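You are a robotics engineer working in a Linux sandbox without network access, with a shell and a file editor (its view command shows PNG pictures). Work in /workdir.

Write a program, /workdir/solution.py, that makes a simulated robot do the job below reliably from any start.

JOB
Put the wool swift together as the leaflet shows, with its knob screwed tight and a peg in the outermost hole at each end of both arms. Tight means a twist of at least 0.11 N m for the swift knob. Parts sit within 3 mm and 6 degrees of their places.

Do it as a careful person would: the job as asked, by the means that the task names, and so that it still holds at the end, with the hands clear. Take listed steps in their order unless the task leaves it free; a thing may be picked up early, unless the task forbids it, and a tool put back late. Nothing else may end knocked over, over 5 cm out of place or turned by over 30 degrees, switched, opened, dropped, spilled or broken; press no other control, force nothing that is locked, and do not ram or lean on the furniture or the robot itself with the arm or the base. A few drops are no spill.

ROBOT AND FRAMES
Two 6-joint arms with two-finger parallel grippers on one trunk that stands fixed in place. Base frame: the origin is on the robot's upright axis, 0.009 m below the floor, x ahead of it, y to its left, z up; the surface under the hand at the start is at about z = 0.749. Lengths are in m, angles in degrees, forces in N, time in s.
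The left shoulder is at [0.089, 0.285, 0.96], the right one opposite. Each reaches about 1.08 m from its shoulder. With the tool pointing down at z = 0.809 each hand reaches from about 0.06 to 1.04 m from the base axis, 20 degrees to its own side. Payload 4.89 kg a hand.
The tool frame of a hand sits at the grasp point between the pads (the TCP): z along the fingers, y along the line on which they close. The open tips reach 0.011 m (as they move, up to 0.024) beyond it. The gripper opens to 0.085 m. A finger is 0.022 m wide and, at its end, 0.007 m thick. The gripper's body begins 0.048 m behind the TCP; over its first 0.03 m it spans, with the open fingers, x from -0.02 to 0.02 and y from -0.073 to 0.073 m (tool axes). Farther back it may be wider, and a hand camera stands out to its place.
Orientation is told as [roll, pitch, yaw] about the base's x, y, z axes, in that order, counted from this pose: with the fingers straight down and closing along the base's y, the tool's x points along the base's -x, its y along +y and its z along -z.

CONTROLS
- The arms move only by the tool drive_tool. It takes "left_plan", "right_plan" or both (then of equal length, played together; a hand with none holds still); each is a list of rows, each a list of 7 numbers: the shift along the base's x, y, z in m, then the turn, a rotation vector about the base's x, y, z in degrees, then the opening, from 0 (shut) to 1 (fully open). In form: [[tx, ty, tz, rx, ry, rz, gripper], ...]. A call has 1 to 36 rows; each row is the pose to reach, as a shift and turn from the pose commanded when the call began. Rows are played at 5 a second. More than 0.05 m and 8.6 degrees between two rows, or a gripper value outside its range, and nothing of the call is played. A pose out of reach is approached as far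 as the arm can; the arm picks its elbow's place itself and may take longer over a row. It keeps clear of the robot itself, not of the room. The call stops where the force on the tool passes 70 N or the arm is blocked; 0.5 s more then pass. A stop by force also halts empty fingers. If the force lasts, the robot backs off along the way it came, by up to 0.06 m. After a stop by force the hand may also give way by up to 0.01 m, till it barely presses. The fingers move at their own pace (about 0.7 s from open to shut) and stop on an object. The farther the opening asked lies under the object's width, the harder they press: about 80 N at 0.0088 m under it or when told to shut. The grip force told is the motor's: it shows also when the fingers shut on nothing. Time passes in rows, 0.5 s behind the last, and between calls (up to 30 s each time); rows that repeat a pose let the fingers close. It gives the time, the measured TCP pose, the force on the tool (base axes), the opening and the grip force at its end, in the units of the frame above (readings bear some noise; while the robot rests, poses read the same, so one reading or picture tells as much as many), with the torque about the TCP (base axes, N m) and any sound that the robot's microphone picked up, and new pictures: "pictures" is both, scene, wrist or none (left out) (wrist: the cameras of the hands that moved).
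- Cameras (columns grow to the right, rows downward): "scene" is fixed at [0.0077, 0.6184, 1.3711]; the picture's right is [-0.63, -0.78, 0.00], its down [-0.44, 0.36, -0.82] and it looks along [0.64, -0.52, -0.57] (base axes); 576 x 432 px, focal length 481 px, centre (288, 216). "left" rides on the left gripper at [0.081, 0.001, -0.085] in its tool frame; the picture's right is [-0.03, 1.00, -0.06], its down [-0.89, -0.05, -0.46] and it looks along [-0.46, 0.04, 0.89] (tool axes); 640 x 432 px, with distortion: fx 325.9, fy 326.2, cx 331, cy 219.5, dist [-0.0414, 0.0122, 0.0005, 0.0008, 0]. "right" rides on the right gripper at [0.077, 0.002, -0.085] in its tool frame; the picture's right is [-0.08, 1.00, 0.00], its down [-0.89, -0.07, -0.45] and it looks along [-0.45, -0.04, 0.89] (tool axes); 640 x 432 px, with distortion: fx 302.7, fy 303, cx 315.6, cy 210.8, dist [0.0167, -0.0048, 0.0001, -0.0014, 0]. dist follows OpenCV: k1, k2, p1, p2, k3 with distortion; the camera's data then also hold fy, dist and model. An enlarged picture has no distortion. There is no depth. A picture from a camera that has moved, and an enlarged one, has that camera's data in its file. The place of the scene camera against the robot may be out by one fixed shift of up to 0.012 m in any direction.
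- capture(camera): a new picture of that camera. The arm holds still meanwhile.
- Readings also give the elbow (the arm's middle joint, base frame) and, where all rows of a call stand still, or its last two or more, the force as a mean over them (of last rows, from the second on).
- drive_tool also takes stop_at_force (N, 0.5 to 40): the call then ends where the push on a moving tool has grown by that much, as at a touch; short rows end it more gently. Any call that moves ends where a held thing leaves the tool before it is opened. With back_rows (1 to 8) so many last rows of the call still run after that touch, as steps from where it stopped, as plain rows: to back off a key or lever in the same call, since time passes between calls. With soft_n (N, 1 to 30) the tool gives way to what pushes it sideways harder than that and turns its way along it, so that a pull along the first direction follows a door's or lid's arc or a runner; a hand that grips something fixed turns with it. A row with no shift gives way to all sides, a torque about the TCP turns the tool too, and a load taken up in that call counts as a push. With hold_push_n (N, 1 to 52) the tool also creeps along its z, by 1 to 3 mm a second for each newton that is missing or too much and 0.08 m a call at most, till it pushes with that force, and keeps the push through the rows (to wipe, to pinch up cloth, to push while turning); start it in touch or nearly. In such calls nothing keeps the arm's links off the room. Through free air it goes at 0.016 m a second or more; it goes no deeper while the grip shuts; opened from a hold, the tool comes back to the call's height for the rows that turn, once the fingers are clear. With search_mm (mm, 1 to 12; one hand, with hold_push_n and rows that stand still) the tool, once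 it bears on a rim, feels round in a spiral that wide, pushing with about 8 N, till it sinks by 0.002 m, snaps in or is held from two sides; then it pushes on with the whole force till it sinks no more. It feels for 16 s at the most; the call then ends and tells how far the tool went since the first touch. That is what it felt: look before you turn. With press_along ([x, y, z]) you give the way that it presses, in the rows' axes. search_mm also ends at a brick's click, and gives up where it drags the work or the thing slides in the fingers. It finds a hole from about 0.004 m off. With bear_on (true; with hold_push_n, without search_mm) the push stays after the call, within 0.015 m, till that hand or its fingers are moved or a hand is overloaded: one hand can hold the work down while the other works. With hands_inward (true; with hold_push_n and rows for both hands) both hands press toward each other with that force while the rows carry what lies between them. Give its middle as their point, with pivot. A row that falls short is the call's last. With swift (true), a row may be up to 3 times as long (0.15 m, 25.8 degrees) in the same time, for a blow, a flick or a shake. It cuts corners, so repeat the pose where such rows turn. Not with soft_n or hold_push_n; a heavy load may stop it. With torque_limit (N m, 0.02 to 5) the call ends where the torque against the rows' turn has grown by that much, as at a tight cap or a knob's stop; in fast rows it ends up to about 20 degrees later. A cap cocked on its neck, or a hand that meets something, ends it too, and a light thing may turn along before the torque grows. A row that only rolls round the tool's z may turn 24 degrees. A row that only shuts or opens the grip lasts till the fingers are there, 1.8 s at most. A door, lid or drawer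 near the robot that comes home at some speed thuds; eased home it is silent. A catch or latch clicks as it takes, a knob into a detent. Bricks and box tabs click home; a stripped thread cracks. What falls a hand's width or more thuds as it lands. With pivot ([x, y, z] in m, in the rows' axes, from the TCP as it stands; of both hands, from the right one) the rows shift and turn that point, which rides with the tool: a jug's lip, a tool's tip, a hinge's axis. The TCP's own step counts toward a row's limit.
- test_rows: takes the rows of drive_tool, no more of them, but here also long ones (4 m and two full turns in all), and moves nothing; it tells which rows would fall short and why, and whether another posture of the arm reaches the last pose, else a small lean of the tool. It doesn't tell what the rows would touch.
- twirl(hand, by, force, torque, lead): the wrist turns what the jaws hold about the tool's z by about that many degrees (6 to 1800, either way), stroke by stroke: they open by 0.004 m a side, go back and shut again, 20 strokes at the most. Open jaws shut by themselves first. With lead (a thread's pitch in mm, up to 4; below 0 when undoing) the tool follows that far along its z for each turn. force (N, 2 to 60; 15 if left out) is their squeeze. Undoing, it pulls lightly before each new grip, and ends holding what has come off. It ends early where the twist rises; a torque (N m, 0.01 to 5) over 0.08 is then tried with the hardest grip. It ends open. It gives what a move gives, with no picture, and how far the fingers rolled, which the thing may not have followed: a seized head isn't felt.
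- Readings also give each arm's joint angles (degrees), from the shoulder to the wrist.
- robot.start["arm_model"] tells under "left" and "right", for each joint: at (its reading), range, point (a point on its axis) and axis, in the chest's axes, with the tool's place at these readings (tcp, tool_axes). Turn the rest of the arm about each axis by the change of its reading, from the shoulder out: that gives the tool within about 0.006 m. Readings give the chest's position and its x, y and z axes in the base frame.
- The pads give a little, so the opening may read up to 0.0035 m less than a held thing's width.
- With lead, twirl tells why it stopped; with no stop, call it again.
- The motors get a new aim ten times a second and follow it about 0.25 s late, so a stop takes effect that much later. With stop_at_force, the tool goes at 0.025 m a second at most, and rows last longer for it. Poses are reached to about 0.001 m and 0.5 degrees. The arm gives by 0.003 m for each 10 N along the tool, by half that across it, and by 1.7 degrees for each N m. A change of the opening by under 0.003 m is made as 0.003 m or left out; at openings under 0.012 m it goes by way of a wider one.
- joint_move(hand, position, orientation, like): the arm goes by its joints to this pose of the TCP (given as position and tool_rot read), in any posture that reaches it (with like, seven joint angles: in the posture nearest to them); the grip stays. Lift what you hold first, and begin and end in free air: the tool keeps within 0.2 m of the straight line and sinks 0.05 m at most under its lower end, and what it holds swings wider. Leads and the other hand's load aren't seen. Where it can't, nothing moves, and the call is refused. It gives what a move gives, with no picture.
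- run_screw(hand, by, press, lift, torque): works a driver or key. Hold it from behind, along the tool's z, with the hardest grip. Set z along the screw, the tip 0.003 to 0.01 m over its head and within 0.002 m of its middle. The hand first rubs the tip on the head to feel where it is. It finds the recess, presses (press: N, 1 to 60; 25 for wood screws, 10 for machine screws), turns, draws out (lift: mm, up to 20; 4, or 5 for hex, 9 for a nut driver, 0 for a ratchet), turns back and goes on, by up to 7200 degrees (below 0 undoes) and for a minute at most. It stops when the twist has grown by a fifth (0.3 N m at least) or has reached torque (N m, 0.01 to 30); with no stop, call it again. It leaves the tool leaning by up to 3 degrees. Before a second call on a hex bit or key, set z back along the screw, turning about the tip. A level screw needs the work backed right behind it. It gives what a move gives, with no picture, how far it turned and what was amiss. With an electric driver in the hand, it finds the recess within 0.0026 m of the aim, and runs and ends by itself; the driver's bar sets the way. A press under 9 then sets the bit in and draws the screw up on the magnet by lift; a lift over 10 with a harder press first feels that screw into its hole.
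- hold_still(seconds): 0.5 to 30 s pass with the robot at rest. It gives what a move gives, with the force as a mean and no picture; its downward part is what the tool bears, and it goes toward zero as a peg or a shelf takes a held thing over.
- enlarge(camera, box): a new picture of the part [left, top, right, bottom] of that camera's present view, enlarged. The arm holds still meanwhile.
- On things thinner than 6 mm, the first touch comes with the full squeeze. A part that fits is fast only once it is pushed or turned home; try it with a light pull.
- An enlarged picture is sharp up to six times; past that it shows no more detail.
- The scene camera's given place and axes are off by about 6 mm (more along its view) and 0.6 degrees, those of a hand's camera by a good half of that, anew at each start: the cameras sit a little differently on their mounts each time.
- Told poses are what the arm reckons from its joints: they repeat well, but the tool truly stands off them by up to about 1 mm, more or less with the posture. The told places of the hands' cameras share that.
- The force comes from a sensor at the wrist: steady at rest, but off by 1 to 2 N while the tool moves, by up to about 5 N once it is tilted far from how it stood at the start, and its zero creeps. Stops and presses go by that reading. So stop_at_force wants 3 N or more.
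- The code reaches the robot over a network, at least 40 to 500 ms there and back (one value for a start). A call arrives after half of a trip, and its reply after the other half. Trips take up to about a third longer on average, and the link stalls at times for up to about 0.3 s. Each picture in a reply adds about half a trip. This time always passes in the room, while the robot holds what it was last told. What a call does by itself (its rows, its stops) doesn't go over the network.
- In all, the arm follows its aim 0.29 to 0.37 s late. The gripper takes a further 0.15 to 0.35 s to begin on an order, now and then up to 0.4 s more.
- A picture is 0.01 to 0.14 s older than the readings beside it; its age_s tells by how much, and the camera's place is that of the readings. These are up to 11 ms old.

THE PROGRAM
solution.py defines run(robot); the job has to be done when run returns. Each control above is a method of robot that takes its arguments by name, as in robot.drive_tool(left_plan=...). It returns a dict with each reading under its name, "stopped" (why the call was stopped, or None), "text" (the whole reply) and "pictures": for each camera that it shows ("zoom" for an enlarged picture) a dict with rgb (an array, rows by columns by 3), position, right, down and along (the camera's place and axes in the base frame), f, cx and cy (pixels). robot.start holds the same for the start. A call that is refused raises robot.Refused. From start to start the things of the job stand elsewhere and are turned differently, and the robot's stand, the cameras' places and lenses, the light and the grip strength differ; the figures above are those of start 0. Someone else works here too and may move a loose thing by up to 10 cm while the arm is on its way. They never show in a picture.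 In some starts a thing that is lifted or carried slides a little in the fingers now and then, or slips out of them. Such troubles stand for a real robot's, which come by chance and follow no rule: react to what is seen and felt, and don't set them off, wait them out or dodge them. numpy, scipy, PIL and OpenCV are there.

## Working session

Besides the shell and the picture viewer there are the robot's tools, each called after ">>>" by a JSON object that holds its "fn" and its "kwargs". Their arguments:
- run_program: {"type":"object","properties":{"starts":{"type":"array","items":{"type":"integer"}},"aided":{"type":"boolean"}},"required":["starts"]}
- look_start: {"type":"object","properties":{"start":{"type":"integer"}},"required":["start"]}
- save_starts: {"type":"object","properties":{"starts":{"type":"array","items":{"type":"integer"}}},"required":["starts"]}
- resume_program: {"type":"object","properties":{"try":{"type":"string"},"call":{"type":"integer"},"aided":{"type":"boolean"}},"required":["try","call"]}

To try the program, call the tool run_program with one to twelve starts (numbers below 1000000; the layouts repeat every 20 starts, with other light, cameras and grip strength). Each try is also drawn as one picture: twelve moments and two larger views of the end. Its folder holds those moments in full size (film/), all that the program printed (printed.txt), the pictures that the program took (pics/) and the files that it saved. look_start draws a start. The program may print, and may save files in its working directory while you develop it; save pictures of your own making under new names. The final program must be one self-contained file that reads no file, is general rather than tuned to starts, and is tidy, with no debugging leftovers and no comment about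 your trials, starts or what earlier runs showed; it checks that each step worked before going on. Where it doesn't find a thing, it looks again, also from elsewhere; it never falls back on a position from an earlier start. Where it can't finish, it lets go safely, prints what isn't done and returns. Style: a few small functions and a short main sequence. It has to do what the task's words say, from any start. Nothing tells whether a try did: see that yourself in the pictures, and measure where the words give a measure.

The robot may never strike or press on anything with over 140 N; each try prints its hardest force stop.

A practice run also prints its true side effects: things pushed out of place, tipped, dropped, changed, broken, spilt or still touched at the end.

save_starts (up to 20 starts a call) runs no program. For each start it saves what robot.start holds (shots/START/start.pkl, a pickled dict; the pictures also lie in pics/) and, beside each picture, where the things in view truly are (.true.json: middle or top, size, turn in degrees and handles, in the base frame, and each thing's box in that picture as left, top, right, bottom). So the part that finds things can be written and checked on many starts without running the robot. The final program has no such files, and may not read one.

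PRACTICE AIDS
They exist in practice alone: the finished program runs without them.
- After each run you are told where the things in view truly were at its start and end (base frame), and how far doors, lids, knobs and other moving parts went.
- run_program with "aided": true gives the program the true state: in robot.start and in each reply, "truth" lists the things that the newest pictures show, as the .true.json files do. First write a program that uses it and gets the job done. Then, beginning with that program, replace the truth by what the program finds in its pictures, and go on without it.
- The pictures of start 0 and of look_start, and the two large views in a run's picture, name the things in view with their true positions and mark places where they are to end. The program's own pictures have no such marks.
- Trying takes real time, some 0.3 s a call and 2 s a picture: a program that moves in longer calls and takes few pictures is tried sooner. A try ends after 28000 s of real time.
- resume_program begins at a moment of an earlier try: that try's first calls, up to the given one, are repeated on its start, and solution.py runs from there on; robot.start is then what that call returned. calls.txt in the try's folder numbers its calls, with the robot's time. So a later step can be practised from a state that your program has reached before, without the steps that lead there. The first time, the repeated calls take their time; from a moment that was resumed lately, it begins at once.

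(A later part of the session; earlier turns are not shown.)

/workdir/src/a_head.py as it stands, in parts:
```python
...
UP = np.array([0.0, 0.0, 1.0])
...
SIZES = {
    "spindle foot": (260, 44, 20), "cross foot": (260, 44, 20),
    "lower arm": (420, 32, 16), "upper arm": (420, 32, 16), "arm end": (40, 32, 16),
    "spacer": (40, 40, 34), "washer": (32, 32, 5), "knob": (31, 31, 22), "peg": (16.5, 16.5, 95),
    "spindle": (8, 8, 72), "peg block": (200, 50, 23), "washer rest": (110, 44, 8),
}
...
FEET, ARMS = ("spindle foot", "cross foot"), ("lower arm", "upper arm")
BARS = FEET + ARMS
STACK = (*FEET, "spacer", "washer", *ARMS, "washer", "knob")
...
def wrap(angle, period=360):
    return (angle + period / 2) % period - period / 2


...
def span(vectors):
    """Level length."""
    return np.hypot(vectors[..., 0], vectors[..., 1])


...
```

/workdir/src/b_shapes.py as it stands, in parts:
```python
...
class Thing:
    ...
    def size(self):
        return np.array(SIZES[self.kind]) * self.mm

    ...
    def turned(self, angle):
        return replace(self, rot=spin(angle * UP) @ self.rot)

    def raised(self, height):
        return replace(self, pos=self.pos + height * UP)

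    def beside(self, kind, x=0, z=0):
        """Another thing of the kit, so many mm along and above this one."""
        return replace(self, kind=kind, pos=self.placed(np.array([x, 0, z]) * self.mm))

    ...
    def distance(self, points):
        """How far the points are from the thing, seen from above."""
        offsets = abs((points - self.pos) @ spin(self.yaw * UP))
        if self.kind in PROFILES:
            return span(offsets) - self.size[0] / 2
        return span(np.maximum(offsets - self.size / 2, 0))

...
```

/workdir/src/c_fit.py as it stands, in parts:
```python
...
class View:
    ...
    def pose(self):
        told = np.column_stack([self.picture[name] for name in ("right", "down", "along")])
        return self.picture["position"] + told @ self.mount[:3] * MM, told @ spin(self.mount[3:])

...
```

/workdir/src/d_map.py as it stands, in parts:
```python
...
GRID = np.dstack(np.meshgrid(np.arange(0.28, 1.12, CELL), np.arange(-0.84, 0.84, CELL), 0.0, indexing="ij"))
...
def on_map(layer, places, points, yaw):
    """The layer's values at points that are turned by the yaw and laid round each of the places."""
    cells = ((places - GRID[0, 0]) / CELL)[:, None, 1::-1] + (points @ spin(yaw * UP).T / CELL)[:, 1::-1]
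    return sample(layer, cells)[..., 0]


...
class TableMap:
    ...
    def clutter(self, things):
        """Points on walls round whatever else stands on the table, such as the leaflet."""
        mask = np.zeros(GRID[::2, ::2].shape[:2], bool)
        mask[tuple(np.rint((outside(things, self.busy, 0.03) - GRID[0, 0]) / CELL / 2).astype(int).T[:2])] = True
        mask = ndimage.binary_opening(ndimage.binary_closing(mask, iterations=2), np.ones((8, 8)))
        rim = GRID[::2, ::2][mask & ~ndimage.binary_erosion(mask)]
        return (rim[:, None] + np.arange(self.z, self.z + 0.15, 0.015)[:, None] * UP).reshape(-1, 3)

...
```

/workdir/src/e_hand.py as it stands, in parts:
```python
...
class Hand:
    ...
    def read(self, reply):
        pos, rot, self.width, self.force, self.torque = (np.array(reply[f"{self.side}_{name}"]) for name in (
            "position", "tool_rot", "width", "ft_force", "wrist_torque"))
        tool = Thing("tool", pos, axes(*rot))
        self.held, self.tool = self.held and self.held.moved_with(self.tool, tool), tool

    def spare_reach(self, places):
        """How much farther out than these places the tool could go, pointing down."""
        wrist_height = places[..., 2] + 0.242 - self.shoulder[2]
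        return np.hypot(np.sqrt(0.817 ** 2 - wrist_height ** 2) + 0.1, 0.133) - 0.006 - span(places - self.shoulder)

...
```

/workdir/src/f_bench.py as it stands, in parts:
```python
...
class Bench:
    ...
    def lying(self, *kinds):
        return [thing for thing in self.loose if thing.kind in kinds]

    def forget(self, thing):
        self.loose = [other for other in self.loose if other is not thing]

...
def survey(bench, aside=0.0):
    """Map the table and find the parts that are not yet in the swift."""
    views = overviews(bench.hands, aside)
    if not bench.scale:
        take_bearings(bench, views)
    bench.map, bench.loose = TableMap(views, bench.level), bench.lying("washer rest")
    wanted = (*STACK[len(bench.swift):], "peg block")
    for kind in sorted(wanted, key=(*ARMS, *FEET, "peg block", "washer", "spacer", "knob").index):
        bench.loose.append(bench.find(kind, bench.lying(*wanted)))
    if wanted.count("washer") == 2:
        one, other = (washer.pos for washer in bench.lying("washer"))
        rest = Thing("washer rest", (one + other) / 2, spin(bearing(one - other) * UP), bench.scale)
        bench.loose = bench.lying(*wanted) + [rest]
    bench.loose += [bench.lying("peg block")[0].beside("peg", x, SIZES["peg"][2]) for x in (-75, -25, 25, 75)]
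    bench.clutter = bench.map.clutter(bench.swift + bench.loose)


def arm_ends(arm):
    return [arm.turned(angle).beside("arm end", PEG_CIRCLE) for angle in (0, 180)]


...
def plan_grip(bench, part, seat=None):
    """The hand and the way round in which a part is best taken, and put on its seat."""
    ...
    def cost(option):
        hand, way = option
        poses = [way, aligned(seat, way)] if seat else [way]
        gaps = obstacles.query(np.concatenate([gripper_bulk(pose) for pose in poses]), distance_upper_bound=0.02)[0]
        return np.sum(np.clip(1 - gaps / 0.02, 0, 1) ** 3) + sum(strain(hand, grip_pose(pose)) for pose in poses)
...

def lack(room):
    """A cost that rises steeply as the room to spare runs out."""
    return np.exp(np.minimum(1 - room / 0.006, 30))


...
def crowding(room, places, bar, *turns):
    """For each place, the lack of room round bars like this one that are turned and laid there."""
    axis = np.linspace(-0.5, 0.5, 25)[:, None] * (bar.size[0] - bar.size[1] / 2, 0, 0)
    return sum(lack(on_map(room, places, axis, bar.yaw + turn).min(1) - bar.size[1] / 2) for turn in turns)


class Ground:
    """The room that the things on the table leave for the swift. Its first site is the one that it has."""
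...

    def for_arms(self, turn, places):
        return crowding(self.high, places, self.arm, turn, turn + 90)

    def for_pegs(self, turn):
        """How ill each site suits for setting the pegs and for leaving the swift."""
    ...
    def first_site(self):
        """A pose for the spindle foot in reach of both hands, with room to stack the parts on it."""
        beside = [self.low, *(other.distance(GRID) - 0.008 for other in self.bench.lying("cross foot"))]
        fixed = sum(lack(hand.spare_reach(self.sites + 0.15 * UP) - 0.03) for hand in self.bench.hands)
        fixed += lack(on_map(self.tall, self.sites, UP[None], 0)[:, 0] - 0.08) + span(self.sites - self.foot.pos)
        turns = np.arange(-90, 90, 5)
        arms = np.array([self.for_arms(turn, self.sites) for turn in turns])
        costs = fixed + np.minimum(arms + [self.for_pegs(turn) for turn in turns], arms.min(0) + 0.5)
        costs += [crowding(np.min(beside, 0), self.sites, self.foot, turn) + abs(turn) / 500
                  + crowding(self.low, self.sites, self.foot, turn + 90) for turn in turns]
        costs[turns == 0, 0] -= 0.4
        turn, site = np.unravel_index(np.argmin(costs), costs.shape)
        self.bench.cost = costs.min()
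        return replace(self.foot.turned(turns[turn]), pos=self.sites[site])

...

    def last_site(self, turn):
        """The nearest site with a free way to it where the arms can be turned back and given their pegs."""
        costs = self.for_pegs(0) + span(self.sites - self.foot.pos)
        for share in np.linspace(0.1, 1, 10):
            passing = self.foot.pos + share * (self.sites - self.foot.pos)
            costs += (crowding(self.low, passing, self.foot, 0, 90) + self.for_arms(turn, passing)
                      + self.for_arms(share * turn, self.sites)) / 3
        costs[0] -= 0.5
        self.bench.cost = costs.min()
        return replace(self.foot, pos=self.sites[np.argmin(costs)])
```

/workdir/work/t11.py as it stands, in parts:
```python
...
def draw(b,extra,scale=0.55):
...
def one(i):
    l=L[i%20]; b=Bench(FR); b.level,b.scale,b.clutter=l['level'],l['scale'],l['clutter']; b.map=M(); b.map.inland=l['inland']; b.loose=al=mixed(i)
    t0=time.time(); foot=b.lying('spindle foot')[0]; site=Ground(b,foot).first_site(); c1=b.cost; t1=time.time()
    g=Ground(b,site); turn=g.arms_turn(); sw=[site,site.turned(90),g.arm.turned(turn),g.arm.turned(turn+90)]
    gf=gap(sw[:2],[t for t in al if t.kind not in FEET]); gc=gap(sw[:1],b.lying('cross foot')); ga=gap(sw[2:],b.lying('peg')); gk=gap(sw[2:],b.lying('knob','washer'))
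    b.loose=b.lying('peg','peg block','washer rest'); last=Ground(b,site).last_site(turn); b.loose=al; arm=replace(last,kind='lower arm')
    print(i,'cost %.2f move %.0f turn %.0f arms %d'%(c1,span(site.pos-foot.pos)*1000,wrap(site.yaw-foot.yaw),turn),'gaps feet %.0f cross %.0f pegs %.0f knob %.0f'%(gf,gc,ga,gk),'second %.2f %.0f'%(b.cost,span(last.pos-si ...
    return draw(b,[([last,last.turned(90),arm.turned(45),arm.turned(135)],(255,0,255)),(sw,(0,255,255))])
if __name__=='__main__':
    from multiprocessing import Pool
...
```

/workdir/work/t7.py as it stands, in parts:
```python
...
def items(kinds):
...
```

View /workdir/work/o.png

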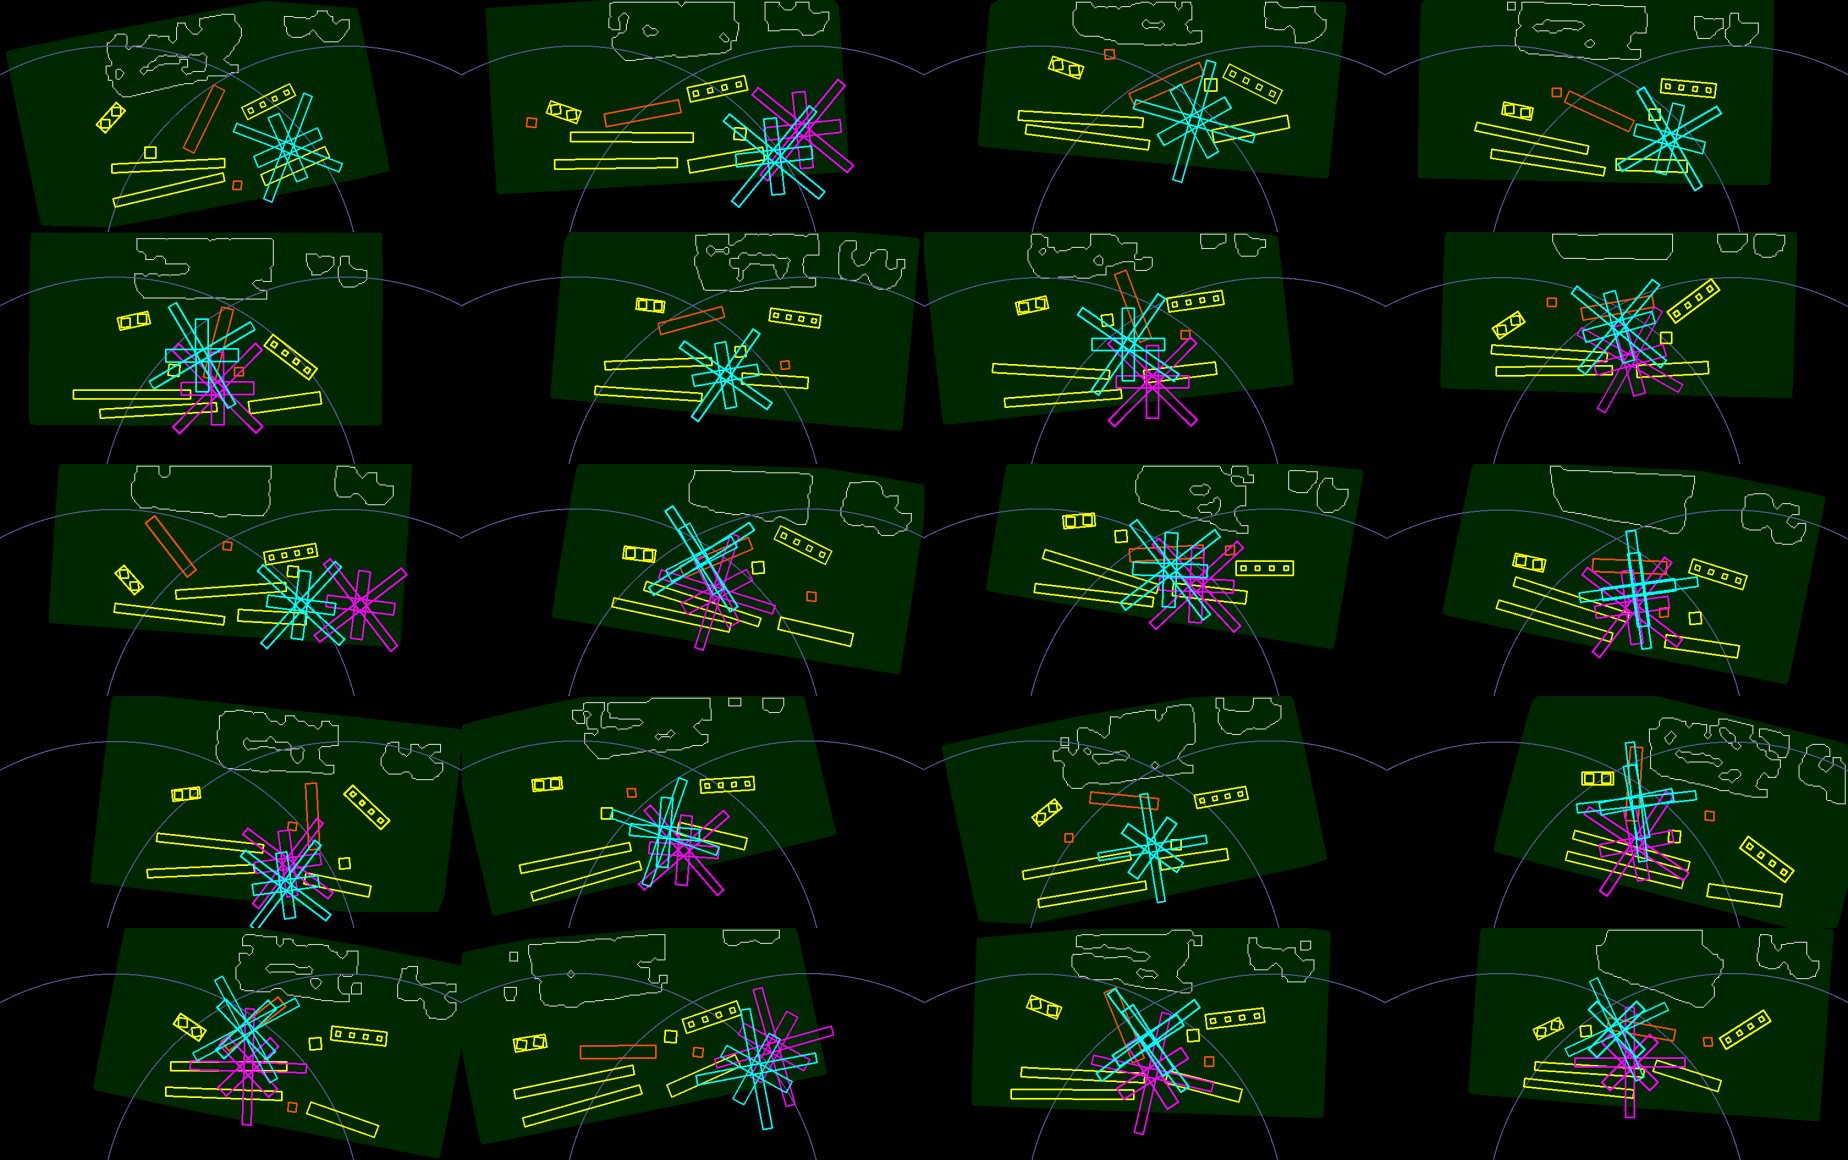

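```bash
cd /workdir && python - <<'E'
p='src/f_bench.py'; s=open(p).read()
s=s.replace("return np.exp(np.minimum(1 - room / 0.006, 30))","return np.exp(1 - room / 0.006)")
s=s.replace('''    def for_arms(self, turn, places):
''','''    def for_carrying(self, part):
        """For each site, the lack of a hand that reaches both it and the part."""
        return np.min([lack(hand.spare_reach(self.sites + 0.15 * UP) - 0.03) + lack(hand.spare_reach(part.pos) - 0.03)
                       for hand in self.bench.hands], 0)

    def for_arms(self, turn, places):
''')
s=s.replace('''        fixed = sum(lack(hand.spare_reach(self.sites + 0.15 * UP) - 0.03) for hand in self.bench.hands)
''','''        fixed = np.max([cost - cost.min() for cost in map(self.for_carrying, self.bench.lying(*STACK))], 0)
''')
s=s[:s.index('    def last_site(')]+'''    def next_site(self, turn):
        """A site with a free, straight way to it that is better for turning the arms back and setting the pegs."""
        there, way = self.for_pegs(0), self.for_carrying(self.foot) + span(self.sites - self.foot.pos) + 0.4
        for share in np.linspace(0.1, 1, 10):
            passing = self.foot.pos + share * (self.sites - self.foot.pos)
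            way += crowding(self.low, passing, self.foot, 0, 90) + self.for_arms(turn, passing)
            there += self.for_arms(share * turn, self.sites) / 3
        way[0], way[span(self.sites - self.foot.pos) > 0.2] = 0, np.inf
        i = np.argmin(way + np.log1p(there) ** 0.5); self.bench.cost = (way[i], there[i])
        return replace(self.foot, pos=self.sites[np.argmin(way + np.log1p(there) ** 0.5)])

'''
open(p,'w').write(s)
p='work/t11.py'; s=open(p).read()
s=s.replace("last=Ground(b,site).last_site(turn); b.loose=al; arm","""last=site; legs=''
    for _ in range(5):
        n=Ground(b,last).next_site(turn); d=span(n.pos-last.pos); last=n; legs+=' [%.0f w%.2f t%.2g]'%(d*1000,*b.cost)
        if d==0: break
    b.loose=al; arm""").replace("'second %.2f %.0f'%(b.cost,span(last.pos-site.pos)*1000),'t %.1f'%(t1-t0)","legs")
open(p,'w').write(s)
E
export OMP_NUM_THREADS=1; time python work/t11.py 'range(80)' | sort -n
```

```text
0 cost 0.75 move 323 turn -40 arms 0 gaps feet 28 cross 29 pegs 52 knob 92  [0 w0.00 t0.14]
1 cost 0.77 move 203 turn -5 arms 40 gaps feet 50 cross 341 pegs 129 knob 64  [0 w0.00 t3.2e+30]
2 cost 0.29 move 169 turn 5 arms 0 gaps feet 37 cross 35 pegs 61 knob 174  [0 w0.00 t0.055]
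3 cost 0.39 move 274 turn 10 arms 0 gaps feet 30 cross 37 pegs 57 knob 276  [0 w0.00 t0.04]
4 cost 0.99 move 476 turn 0 arms 35 gaps feet 42 cross 599 pegs 473 knob 67  [198 w0.65 t2e+21] [198 w0.60 t1e+08] [198 w0.60 t4.9] [0 w0.00 t4.9]
5 cost 0.60 move 236 turn 85 arms 0 gaps feet 19 cross 31 pegs 82 knob 125  [0 w0.00 t0.022]
6 cost 0.73 move 140 turn -20 arms 10 gaps feet 33 cross 33 pegs 31 knob 115  [146 w1.09 t2.3e+02] [197 w0.68 t1.3] [0 w0.00 t1.3]
7 cost 0.60 move 62 turn 5 arms -10 gaps feet 35 cross 140 pegs 118 knob 60  [169 w0.57 t21] [0 w0.00 t21]
8 cost 9.07 move 519 turn 45 arms 10 gaps feet 5 cross 6 pegs 32 knob 128  [56 w0.71 t2.1] [0 w0.00 t2.1]
9 cost 0.67 move 54 turn 5 arms -40 gaps feet 28 cross 300 pegs 100 knob 82  [154 w0.56 t0.00018] [0 w0.00 t0.00018]
10 cost 2.03 move 61 turn -5 arms -5 gaps feet 7 cross 25 pegs 133 knob 45  [120 w0.67 t23] [102 w0.72 t1.1] [0 w0.00 t1.1]
11 cost 1.08 move 507 turn 0 arms 35 gaps feet 44 cross 606 pegs 523 knob 64  [0 w0.00 t8.4e+37]
12 cost 0.79 move 270 turn 5 arms 0 gaps feet 41 cross 45 pegs 206 knob 81  [104 w0.50 t0.00016] [0 w0.00 t0.00016]
13 cost 0.41 move 0 turn 0 arms 30 gaps feet 25 cross 22 pegs 67 knob 66  [82 w0.50 t20] [0 w0.00 t20]
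14 cost 0.69 move 200 turn 60 arms 0 gaps feet 12 cross 23 pegs 118 knob 104  [0 w0.00 t0.0049]
15 cost 0.71 move 66 turn 15 arms 40 gaps feet 28 cross 275 pegs 250 knob 60  [152 w0.59 t0.016] [0 w0.00 t0.016]
16 cost 2.23 move 33 turn 5 arms 30 gaps feet 8 cross 331 pegs 166 knob 45  [162 w0.62 t7e-05] [0 w0.00 t7e-05]
17 cost 0.99 move 470 turn 0 arms 35 gaps feet 35 cross 505 pegs 537 knob 63  [198 w0.67 t1.8e+31] [196 w0.60 t1.1e+20] [196 w0.60 t6.8e+09] [163 w0.69 t2.9e+02] [0 w0.00 t2.9e+02]
18 cost 0.84 move 103 turn -80 arms -40 gaps feet 23 cross 108 pegs 60 knob 97  [121 w0.76 t0.15] [0 w0.00 t0.15]
19 cost 0.72 move 89 turn -35 arms 25 gaps feet 30 cross 59 pegs 237 knob 77  [147 w0.56 t0.00057] [0 w0.00 t0.00057]
20 cost 0.77 move 50 turn 10 arms -25 gaps feet 18 cross 228 pegs 71 knob 101  [128 w0.67 t0.047] [0 w0.00 t0.047]
21 cost 0.97 move 166 turn 20 arms -45 gaps feet 44 cross 328 pegs 130 knob 67  [0 w0.00 t3.6e+30]
22 cost 0.40 move 207 turn 75 arms 0 gaps feet 35 cross 107 pegs 71 knob 72  [0 w0.00 t0.027]
23 cost 0.37 move 169 turn -90 arms 0 gaps feet 34 cross 44 pegs 67 knob 107  [0 w0.00 t0.015]
24 cost 1.00 move 491 turn 0 arms -35 gaps feet 43 cross 580 pegs 489 knob 71  [195 w0.80 t4.2e+24] [198 w0.60 t2.1e+10] [196 w0.60 t4.7] [101 w0.50 t0.026] [0 w0.00 t0.026]
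25 cost 0.89 move 319 turn -30 arms -10 gaps feet 36 cross 50 pegs 169 knob 68  [131 w0.53 t0.0028] [0 w0.00 t0.0028]
26 cost 1.06 move 558 turn 0 arms 0 gaps feet 43 cross 568 pegs 560 knob 72  [198 w0.78 t1.4e+37] [198 w0.60 t7.2e+22] [192 w0.59 t1.2e+11] [193 w0.59 t45] [0 w0.00 t45]
27 cost 0.69 move 108 turn -30 arms 0 gaps feet 35 cross 128 pegs 125 knob 83  [137 w0.56 t10] [0 w0.00 t10]
28 cost 0.73 move 219 turn 0 arms 35 gaps feet 43 cross 465 pegs 411 knob 84  [0 w0.00 t9.2e+36]
29 cost 0.83 move 76 turn -25 arms 40 gaps feet 24 cross 184 pegs 100 knob 60  [165 w0.57 t0.0003] [0 w0.00 t0.0003]
30 cost 0.70 move 54 turn -30 arms 0 gaps feet 28 cross 34 pegs 94 knob 67  [112 w0.52 t23] [0 w0.00 t23]
31 cost 1.04 move 86 turn 30 arms -35 gaps feet 19 cross 293 pegs 193 knob 52  [181 w0.61 t0.0027] [0 w0.00 t0.0027]
32 cost 1.19 move 289 turn -35 arms 40 gaps feet 22 cross 74 pegs 288 knob 54  [104 w0.50 t0.00012] [0 w0.00 t0.00012]
33 cost 0.59 move 38 turn 0 arms 20 gaps feet 25 cross 46 pegs 59 knob 74  [75 w0.49 t20] [0 w0.00 t20]
34 cost 0.65 move 162 turn -5 arms 0 gaps feet 17 cross 31 pegs 50 knob 84  [0 w0.00 t0.37]
35 cost 0.69 move 96 turn 20 arms 35 gaps feet 31 cross 280 pegs 235 knob 70  [152 w0.59 t0.014] [0 w0.00 t0.014]
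36 cost 0.96 move 27 turn 15 arms 25 gaps feet 21 cross 275 pegs 140 knob 52  [153 w0.60 t0.00027] [0 w0.00 t0.00027]
37 cost 1.01 move 497 turn 0 arms -35 gaps feet 37 cross 504 pegs 533 knob 65  [190 w0.66 t2.7e+32] [196 w0.60 t1.8e+21] [196 w0.60 t1.4e+11] [196 w0.60 t4e+02] [0 w0.00 t4e+02]
38 cost 0.86 move 224 turn 35 arms 0 gaps feet 25 cross 77 pegs 25 knob 91  [0 w0.00 t4e+04]
39 cost 0.85 move 323 turn -5 arms 0 gaps feet 41 cross 41 pegs 59 knob 149  [126 w0.54 t0.0013] [0 w0.00 t0.0013]
40 cost 1.00 move 491 turn 0 arms 40 gaps feet 37 cross 674 pegs 465 knob 70  [195 w0.67 t2.5e+18] [193 w0.59 t4.4e+05] [193 w0.59 t1.2] [0 w0.00 t1.2]
41 cost 0.75 move 185 turn 10 arms -45 gaps feet 45 cross 301 pegs 131 knob 66  [0 w0.00 t3.5e+30]
42 cost 0.20 move 131 turn 5 arms 0 gaps feet 41 cross 43 pegs 90 knob 74  [0 w0.00 t0.039]
43 cost 0.42 move 89 turn -60 arms 0 gaps feet 28 cross 29 pegs 111 knob 131  [0 w0.00 t0.13]
44 cost 0.62 move 74 turn -10 arms -25 gaps feet 35 cross 163 pegs 89 knob 72  [128 w0.66 t0.91] [0 w0.00 t0.91]
45 cost 0.85 move 320 turn 5 arms 20 gaps feet 30 cross 45 pegs 200 knob 70  [80 w0.48 t0.00023] [0 w0.00 t0.00023]
46 cost 0.73 move 94 turn -55 arms 0 gaps feet 31 cross 84 pegs 43 knob 55  [169 w0.94 t1.6e+02] [49 w0.45 t22] [0 w0.00 t22]
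47 cost 0.88 move 71 turn -5 arms 0 gaps feet 18 cross 126 pegs 85 knob 75  [170 w0.59 t23] [0 w0.00 t23]
48 cost 6.58 move 369 turn 5 arms 0 gaps feet 1 cross 7 pegs 121 knob 121  [57 w0.58 t0.12] [0 w0.00 t0.12]
49 cost 1.01 move 102 turn -40 arms -40 gaps feet 19 cross 214 pegs 93 knob 65  [161 w0.57 t0.00037] [0 w0.00 t0.00037]
50 cost 0.80 move 255 turn -15 arms -10 gaps feet 43 cross 42 pegs 41 knob 129  [0 w0.00 t1.8e+02]
51 cost 0.80 move 82 turn -30 arms 10 gaps feet 30 cross 152 pegs 72 knob 57  [129 w0.59 t0.12] [0 w0.00 t0.12]
52 cost 0.18 move 135 turn 10 arms 0 gaps feet 36 cross 45 pegs 95 knob 79  [0 w0.00 t0.00011]
53 cost 0.61 move 49 turn -25 arms 0 gaps feet 34 cross 78 pegs 86 knob 91  [126 w0.56 t20] [0 w0.00 t20]
54 cost 0.37 move 194 turn 25 arms 0 gaps feet 29 cross 49 pegs 59 knob 120  [0 w0.00 t0.16]
55 cost 0.80 move 125 turn -30 arms 30 gaps feet 28 cross 200 pegs 222 knob 65  [146 w0.66 t0.011] [0 w0.00 t0.011]
56 cost 5.13 move 63 turn 30 arms 40 gaps feet 3 cross 231 pegs 136 knob 42  [163 w0.69 t0.00032] [0 w0.00 t0.00032]
57 cost 1.07 move 523 turn -5 arms 40 gaps feet 48 cross 565 pegs 570 knob 70  [0 w0.00 t5.5e+50]
58 cost 0.79 move 118 turn 35 arms -30 gaps feet 25 cross 161 pegs 75 knob 72  [126 w0.69 t0.68] [0 w0.00 t0.68]
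59 cost 0.16 move 123 turn -10 arms 0 gaps feet 42 cross 60 pegs 86 knob 123  [0 w0.00 t0.012]
60 cost 0.71 move 372 turn 10 arms 0 gaps feet 38 cross 25 pegs 49 knob 119  [0 w0.00 t0.13]
61 cost 0.75 move 189 turn 10 arms -45 gaps feet 44 cross 323 pegs 130 knob 68  [0 w0.00 t3.6e+30]
62 cost 0.64 move 211 turn 35 arms 0 gaps feet 15 cross 97 pegs 130 knob 127  [0 w0.00 t0.12]
63 cost 0.76 move 124 turn -35 arms 25 gaps feet 30 cross 79 pegs 51 knob 62  [159 w0.84 t2.7] [66 w0.54 t0.12] [0 w0.00 t0.12]
64 cost 0.96 move 448 turn 0 arms 40 gaps feet 46 cross 578 pegs 500 knob 67  [193 w0.75 t1.6e+24] [198 w0.60 t1.1e+10] [195 w0.59 t17] [84 w0.48 t0.2] [0 w0.00 t0.2]
65 cost 0.17 move 0 turn 0 arms 15 gaps feet 24 cross 156 pegs 70 knob 92  [142 w0.56 t0.00034] [0 w0.00 t0.00034]
66 cost 0.61 move 79 turn 0 arms 0 gaps feet 31 cross 114 pegs 43 knob 75  [158 w0.76 t6.5] [61 w0.46 t1] [0 w0.00 t1]
67 cost 0.72 move 119 turn -30 arms 0 gaps feet 28 cross 51 pegs 32 knob 122  [173 w1.16 t3.6e+02] [177 w0.63 t1.1] [0 w0.00 t1.1]
68 cost 2.35 move 510 turn -40 arms 0 gaps feet 7 cross 13 pegs 26 knob 101  [0 w0.00 t6.3]
69 cost 1.23 move 362 turn -80 arms -5 gaps feet 23 cross 30 pegs 105 knob 66  [190 w0.59 t0.00079] [0 w0.00 t0.00079]
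70 cost 3.37 move 28 turn 5 arms 0 gaps feet 10 cross 34 pegs 128 knob 47  [154 w0.79 t23] [0 w0.00 t23]
71 cost 0.65 move 92 turn 25 arms 30 gaps feet 42 cross 56 pegs 37 knob 70  [102 w0.65 t0.023] [0 w0.00 t0.023]
72 cost 0.25 move 176 turn 5 arms 0 gaps feet 27 cross 34 pegs 141 knob 139  [0 w0.00 t0.012]
73 cost 0.56 move 36 turn -10 arms -30 gaps feet 40 cross 67 pegs 75 knob 62  [111 w0.55 t11] [0 w0.00 t11]
74 cost 0.90 move 284 turn 0 arms 20 gaps feet 30 cross 34 pegs 35 knob 111  [129 w0.58 t0.0054] [0 w0.00 t0.0054]
75 cost 0.56 move 38 turn 0 arms 40 gaps feet 36 cross 301 pegs 223 knob 72  [130 w0.56 t0.023] [0 w0.00 t0.023]
76 cost 1.69 move 14 turn -20 arms 25 gaps feet 12 cross 149 pegs 154 knob 44  [160 w0.61 t0.00023] [0 w0.00 t0.00023]
77 cost 1.05 move 513 turn 10 arms -30 gaps feet 33 cross 537 pegs 544 knob 67  [192 w0.79 t2.2e+33] [196 w0.60 t3.5e+21] [195 w0.59 t1.6e+11] [196 w0.60 t6e+02] [41 w0.54 t51]
78 cost 0.67 move 56 turn 40 arms -30 gaps feet 31 cross 69 pegs 90 knob 149  [133 w0.64 t0.46] [0 w0.00 t0.46]
79 cost 1.17 move 156 turn -10 arms 0 gaps feet 12 cross 69 pegs 86 knob 49  [0 w0.00 t0.056]
real	2m37.118s
user	5m6.396s
sys	0m1.919s
```

```bash
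cd /workdir && python - <<'E'
p='src/f_bench.py'; s=open(p).read()
s=s[:s.index('def lack(')]+'''def seats(foot):
    """The place of each part of the stack, given the spindle foot."""
    tops = np.cumsum([SIZES[kind][2] * (kind not in (*FEET, "upper arm")) for kind in STACK])
    turns = {"cross foot": 90, "lower arm": 45, "upper arm": 135}
    return [foot.beside(kind, z=top).turned(turns.get(kind, 0)) for kind, top in zip(STACK, tops)]


def margins(bar):
    """The things that must not lie under or beside this bar of the swift, with the extra room that they need."""
    if bar.kind in ARMS:
        wanted = {"upper arm": 0.005, "washer": 0.035, "knob": 0.035, "peg": 0.025}
    else:
        wanted = dict.fromkeys((*STACK[2:], "washer rest", "peg block"), 0) | {"cross foot": 0.008, "knob": 0.01}
    return {kind: margin for kind, margin in wanted.items() if kind != bar.kind and bar.kind in BARS}


def lack(room):
    """A cost that rises steeply as the room to spare runs out. Moving a part costs about 1."""
    return np.exp(2 - room / 0.006)


def crowding(room, places, bar):
    """For each place, the lack of room round the bar if it lay there."""
    axis = np.linspace(-0.5, 0.5, 25)[:, None] * (bar.size[0] - bar.size[1] / 2, 0, 0)
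    return lack(on_map(room, places, axis, bar.yaw).min(1) - bar.size[1] / 2)


def best_pose(bench, part, hands, cost):
    """The pose of a part on the table that costs least, of those in reach of the hands."""
    places = np.vstack([part.pos, GRID[::4, ::4][bench.map.inland[::4, ::4] > 0.03] + part.pos[2] * UP])
    spare = np.min([hand.spare_reach(places + 0.15 * UP) for hand in hands], 0)
    places, spare, turns = places[spare > 0], spare[spare > 0], np.arange(-90, 90, 5)
    way = span(places - part.pos) + abs(turns[:, None]) / 500
    costs = [cost(places, part.turned(turn)) for turn in turns] + lack(spare - 0.03) + way + (way > 0)
    turn, place = np.unravel_index(np.argmin(costs), costs.shape)
    bench.cost = costs.min()
    return replace(part.turned(turns[turn]), pos=places[place])


def choose_site(bench, foot):
    """A pose for the spindle foot with room for the swift, its holes in reach and few parts in the way."""
    rooms = {thing: thing.distance(GRID) for thing in bench.loose}
    hand = max(bench.hands, key=lambda each: each.spare_reach(bench.lying("peg block")[0].pos))

    def costs(places, pose):
        yield crowding(np.min([rooms[peg] for peg in bench.lying("peg")], 0) - 0.09, places, pose.beside("knob"))
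        for bar in seats(pose):
            for thing in bench.lying(*margins(bar)):
                cost = crowding(rooms[thing] - margins(bar)[thing.kind], places, bar)
                yield np.minimum(cost, 1) if thing.kind in (*BARS, "spacer", "knob") else cost
            if bar.kind in FEET:
                yield crowding(np.minimum(bench.room, bench.map.inland), places, bar)
            if bar.kind in ARMS:
                yield crowding(bench.room - 0.01, places, bar)
                yield from (lack(hand.spare_reach(places + end.raised(0.13).pos - pose.pos) - 0.01) for end in arm_ends(bar))
    return best_pose(bench, foot, bench.hands, lambda places, pose: sum(costs(places, pose)))


def in_the_way(bench, seat):
    return [thing for thing in bench.lying(*margins(seat)) if thing.kind in STACK
            and crowding(thing.distance(GRID) - margins(seat)[thing.kind], seat.pos[None], seat)[0] > 1.5]


def free_place(bench, part, hand, site):
    """The nearest pose for a part that is clear of all things and of the swift that is to stand on the site."""
    rooms = [thing.distance(GRID) - 0.015 for thing in bench.loose + bench.swift if thing is not part]
    rooms += [thing.distance(GRID) - 0.06 for thing in bench.lying("peg")]
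    rooms += [bar.distance(GRID) - margins(bar)[part.kind] for bar in seats(site) if part.kind in margins(bar)]
    room = np.min([bench.room - 0.05, bench.map.inland, *rooms], 0)
    return best_pose(bench, part, [hand], lambda places, pose: crowding(room, places, pose))

'''
s=s.replace('''    bench.clutter = bench.map.clutter(bench.swift + bench.loose)
''','''    bench.clutter = bench.map.clutter(bench.swift + bench.loose)
    bench.room = np.minimum(cKDTree(bench.clutter[:, :2]).query(GRID[..., :2], distance_upper_bound=0.3)[0], 0.3)
''')
open(p,'w').write(s)
p='work/t11.py'; s=open(p).read()
a=s.index("    t0=time.time(); foot="); b=s.index("if __name__")
s=s[:a]+'''    t0=time.time(); b.room=np.minimum(cKDTree(b.clutter[:, :2]).query(GRID[..., :2], distance_upper_bound=0.3)[0], 0.3)
    foot=b.lying('spindle foot')[0]; site=choose_site(b,foot); c1=b.cost; t1=time.time(); moved=[]; txt=''
    for seat in seats(site):
        for t in in_the_way(b,seat):
            n=free_place(b,t,plan_grip(b,t)[0],site); b.forget(t); b.loose.append(n); moved.append(n); txt+=' [%s<%s %.0f c%.1f]'%(t.kind,seat.kind,span(n.pos-t.pos)*1000,b.cost)
        b.forget(b.lying(seat.kind)[0]); b.swift.append(seat)
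    b.loose=al
    print(i,'cost %.2f move %.0f turn %.0f'%(c1,span(site.pos-foot.pos)*1000,wrap(site.yaw-foot.yaw)),txt,'t %.1f %.1f'%(t1-t0,time.time()-t1),flush=True)
    return draw(b,[(moved,(255,0,255)),(b.swift,(0,255,255))])
'''+s[b:]
open(p,'w').write(s)
E
export OMP_NUM_THREADS=1; time python work/t11.py 'range(60)' | sort -n
```

```text
0 cost 2.21 move 323 turn -40  t 2.1 0.1
1 cost 5.11 move 392 turn 20  [cross foot<spindle foot 222 c1.2] [spacer<spindle foot 95 c1.1] t 1.7 0.6
2 cost 1.50 move 176 turn 10  t 1.2 0.1
3 cost 1.67 move 274 turn 10  t 1.6 0.1
4 cost 5.18 move 155 turn -25  [lower arm<spindle foot 223 c1.3] [knob<spindle foot 124 c1.2] t 1.8 0.7
5 cost 2.55 move 236 turn 85  t 1.7 0.1
6 cost 6.06 move 242 turn 30  [cross foot<spindle foot 175 c1.2] [knob<cross foot 64 c1.1] t 1.5 0.6
7 cost 3.68 move 220 turn 30  [cross foot<spindle foot 103 c1.1] [spacer<spindle foot 126 c1.1] t 1.2 0.6
8 cost 6.14 move 297 turn 80  [lower arm<spindle foot 89 c1.1] [upper arm<spindle foot 344 c1.5] t 1.4 0.6
9 cost 3.51 move 138 turn 55  [lower arm<spindle foot 177 c1.5] [upper arm<spindle foot 91 c1.1] t 1.7 0.6
10 cost 3.54 move 161 turn 35  [cross foot<spindle foot 142 c1.1] t 1.2 0.3
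11 cost 3.68 move 111 turn -85  [knob<lower arm 141 c1.2] t 2.0 0.5
12 cost 2.42 move 169 turn -50  [knob<lower arm 112 c1.1] t 2.0 0.5
13 cost 3.41 move 118 turn -30  [cross foot<spindle foot 132 c1.2] t 1.6 0.3
14 cost 2.50 move 186 turn 50  [upper arm<spindle foot 30 c1.1] t 2.1 0.4
15 cost 4.12 move 155 turn 40  [upper arm<spindle foot 732 c1.7] t 1.8 0.4
16 cost 4.77 move 262 turn -5  [lower arm<spindle foot 72 c1.1] [upper arm<cross foot 65 c1.1] [knob<lower arm 176 c1.2] t 1.8 0.9
17 cost 18.45 move 471 turn 45  [cross foot<spindle foot 348 c1.7] [knob<upper arm 132 c1.1] t 1.6 0.7
18 cost 4.49 move 242 turn -55  [cross foot<spindle foot 90 c1.1] [spacer<spindle foot 89 c1.1] [knob<upper arm 130 c1.1] t 1.7 0.9
19 cost 2.60 move 183 turn 60  [cross foot<spindle foot 143 c1.2] t 1.7 0.4
20 cost 2.65 move 372 turn 0  [cross foot<spindle foot 55 c1.1] t 2.2 0.4
21 cost 4.13 move 426 turn 50  [cross foot<spindle foot 218 c1.2] [spacer<cross foot 85 c1.1] t 1.7 0.6
22 cost 1.49 move 212 turn 80  t 1.3 0.1
23 cost 1.45 move 169 turn -90  t 1.6 0.1
24 cost 5.09 move 163 turn -20  [lower arm<spindle foot 82 c1.1] [knob<upper arm 143 c1.1] t 2.0 0.8
25 cost 3.27 move 244 turn 5  [cross foot<spindle foot 103 c1.1] [lower arm<cross foot 71 c1.1] t 1.6 0.7
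26 cost 4.74 move 342 turn -15  [cross foot<spindle foot 60 c1.1] [knob<upper arm 106 c1.1] t 1.4 0.7
27 cost 3.70 move 225 turn 0  [cross foot<spindle foot 86 c1.1] [spacer<spindle foot 88 c1.1] t 1.3 0.7
28 cost 6.35 move 362 turn -35  [upper arm<spindle foot 399 c1.5] [cross foot<spindle foot 161 c1.2] [spacer<cross foot 153 c1.2] t 1.5 0.9
29 cost 4.03 move 224 turn -60  [lower arm<spindle foot 140 c1.3] t 1.6 0.4
30 cost 5.06 move 127 turn 25  [cross foot<spindle foot 131 c1.1] [knob<spindle foot 263 c1.3] t 1.3 0.6
31 cost 4.19 move 310 turn 65  [cross foot<spindle foot 96 c1.1] [knob<cross foot 51 c1.1] t 1.9 0.6
32 cost 4.56 move 155 turn -15  [spacer<spindle foot 169 c1.2] [knob<upper arm 131 c1.1] t 2.0 0.7
33 cost 3.38 move 147 turn -15  [cross foot<spindle foot 132 c1.2] t 1.5 0.3
34 cost 2.33 move 247 turn 25  [cross foot<spindle foot 89 c1.1] t 2.2 0.4
35 cost 3.50 move 193 turn -20  [upper arm<spindle foot 202 c1.3] t 1.9 0.5
36 cost 2.67 move 202 turn 5  [upper arm<spindle foot 104 c1.2] t 1.9 0.4
37 cost 17.88 move 465 turn -35  [cross foot<spindle foot 30 c1.1] [knob<lower arm 115 c1.1] t 1.6 0.7
38 cost 3.13 move 307 turn -20  [cross foot<spindle foot 150 c1.2] t 1.7 0.4
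39 cost 2.38 move 244 turn 50  [cross foot<spindle foot 179 c1.2] t 1.6 0.4
40 cost 2.90 move 319 turn -60  t 2.1 0.1
41 cost 4.08 move 412 turn 40  [cross foot<spindle foot 327 c1.4] [spacer<cross foot 225 c1.2] t 1.6 0.6
42 cost 1.42 move 123 turn 5  t 1.2 0.1
43 cost 1.63 move 89 turn -60  t 1.5 0.1
44 cost 3.34 move 160 turn 0  [upper arm<spindle foot 68 c1.1] [knob<upper arm 178 c1.2] t 1.8 0.6
45 cost 2.43 move 257 turn -5  [cross foot<spindle foot 137 c1.1] t 1.6 0.4
46 cost 5.95 move 233 turn -20  [cross foot<spindle foot 184 c1.2] [knob<upper arm 122 c1.1] t 1.4 0.6
47 cost 4.77 move 222 turn 35  [cross foot<spindle foot 147 c1.2] [spacer<spindle foot 158 c1.2] t 1.3 0.6
48 cost 5.53 move 300 turn -10  [upper arm<spindle foot 291 c1.4] [cross foot<spindle foot 20 c1.1] [lower arm<cross foot 141 c1.2] t 1.5 0.8
49 cost 5.11 move 104 turn -40  [lower arm<spindle foot 418 c1.7] [spacer<cross foot 63 c1.1] t 1.7 0.7
50 cost 4.39 move 168 turn 35  [cross foot<spindle foot 169 c1.2] t 1.3 0.4
51 cost 3.74 move 181 turn 5  [knob<lower arm 180 c1.2] t 1.9 0.5
52 cost 1.20 move 136 turn 20  t 2.1 0.1
53 cost 3.37 move 166 turn 15  [cross foot<spindle foot 136 c1.2] t 1.6 0.3
54 cost 1.64 move 187 turn 20  t 2.0 0.1
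55 cost 3.76 move 220 turn 20  [upper arm<cross foot 718 c1.7] t 1.8 0.4
56 cost 4.87 move 330 turn 40  [cross foot<spindle foot 98 c1.1] [upper arm<cross foot 49 c1.1] [knob<upper arm 166 c1.2] t 1.8 1.0
57 cost 19.58 move 463 turn 5  [knob<spindle foot 226 c1.2] t 1.6 0.4
58 cost 5.09 move 211 turn 55  [lower arm<spindle foot 51 c1.1] [upper arm<spindle foot 108 c1.1] [knob<upper arm 162 c1.2] t 1.6 0.9
59 cost 1.70 move 127 turn 75  t 1.7 0.1
real	1m10.877s
user	2m12.292s
sys	0m6.904s
```

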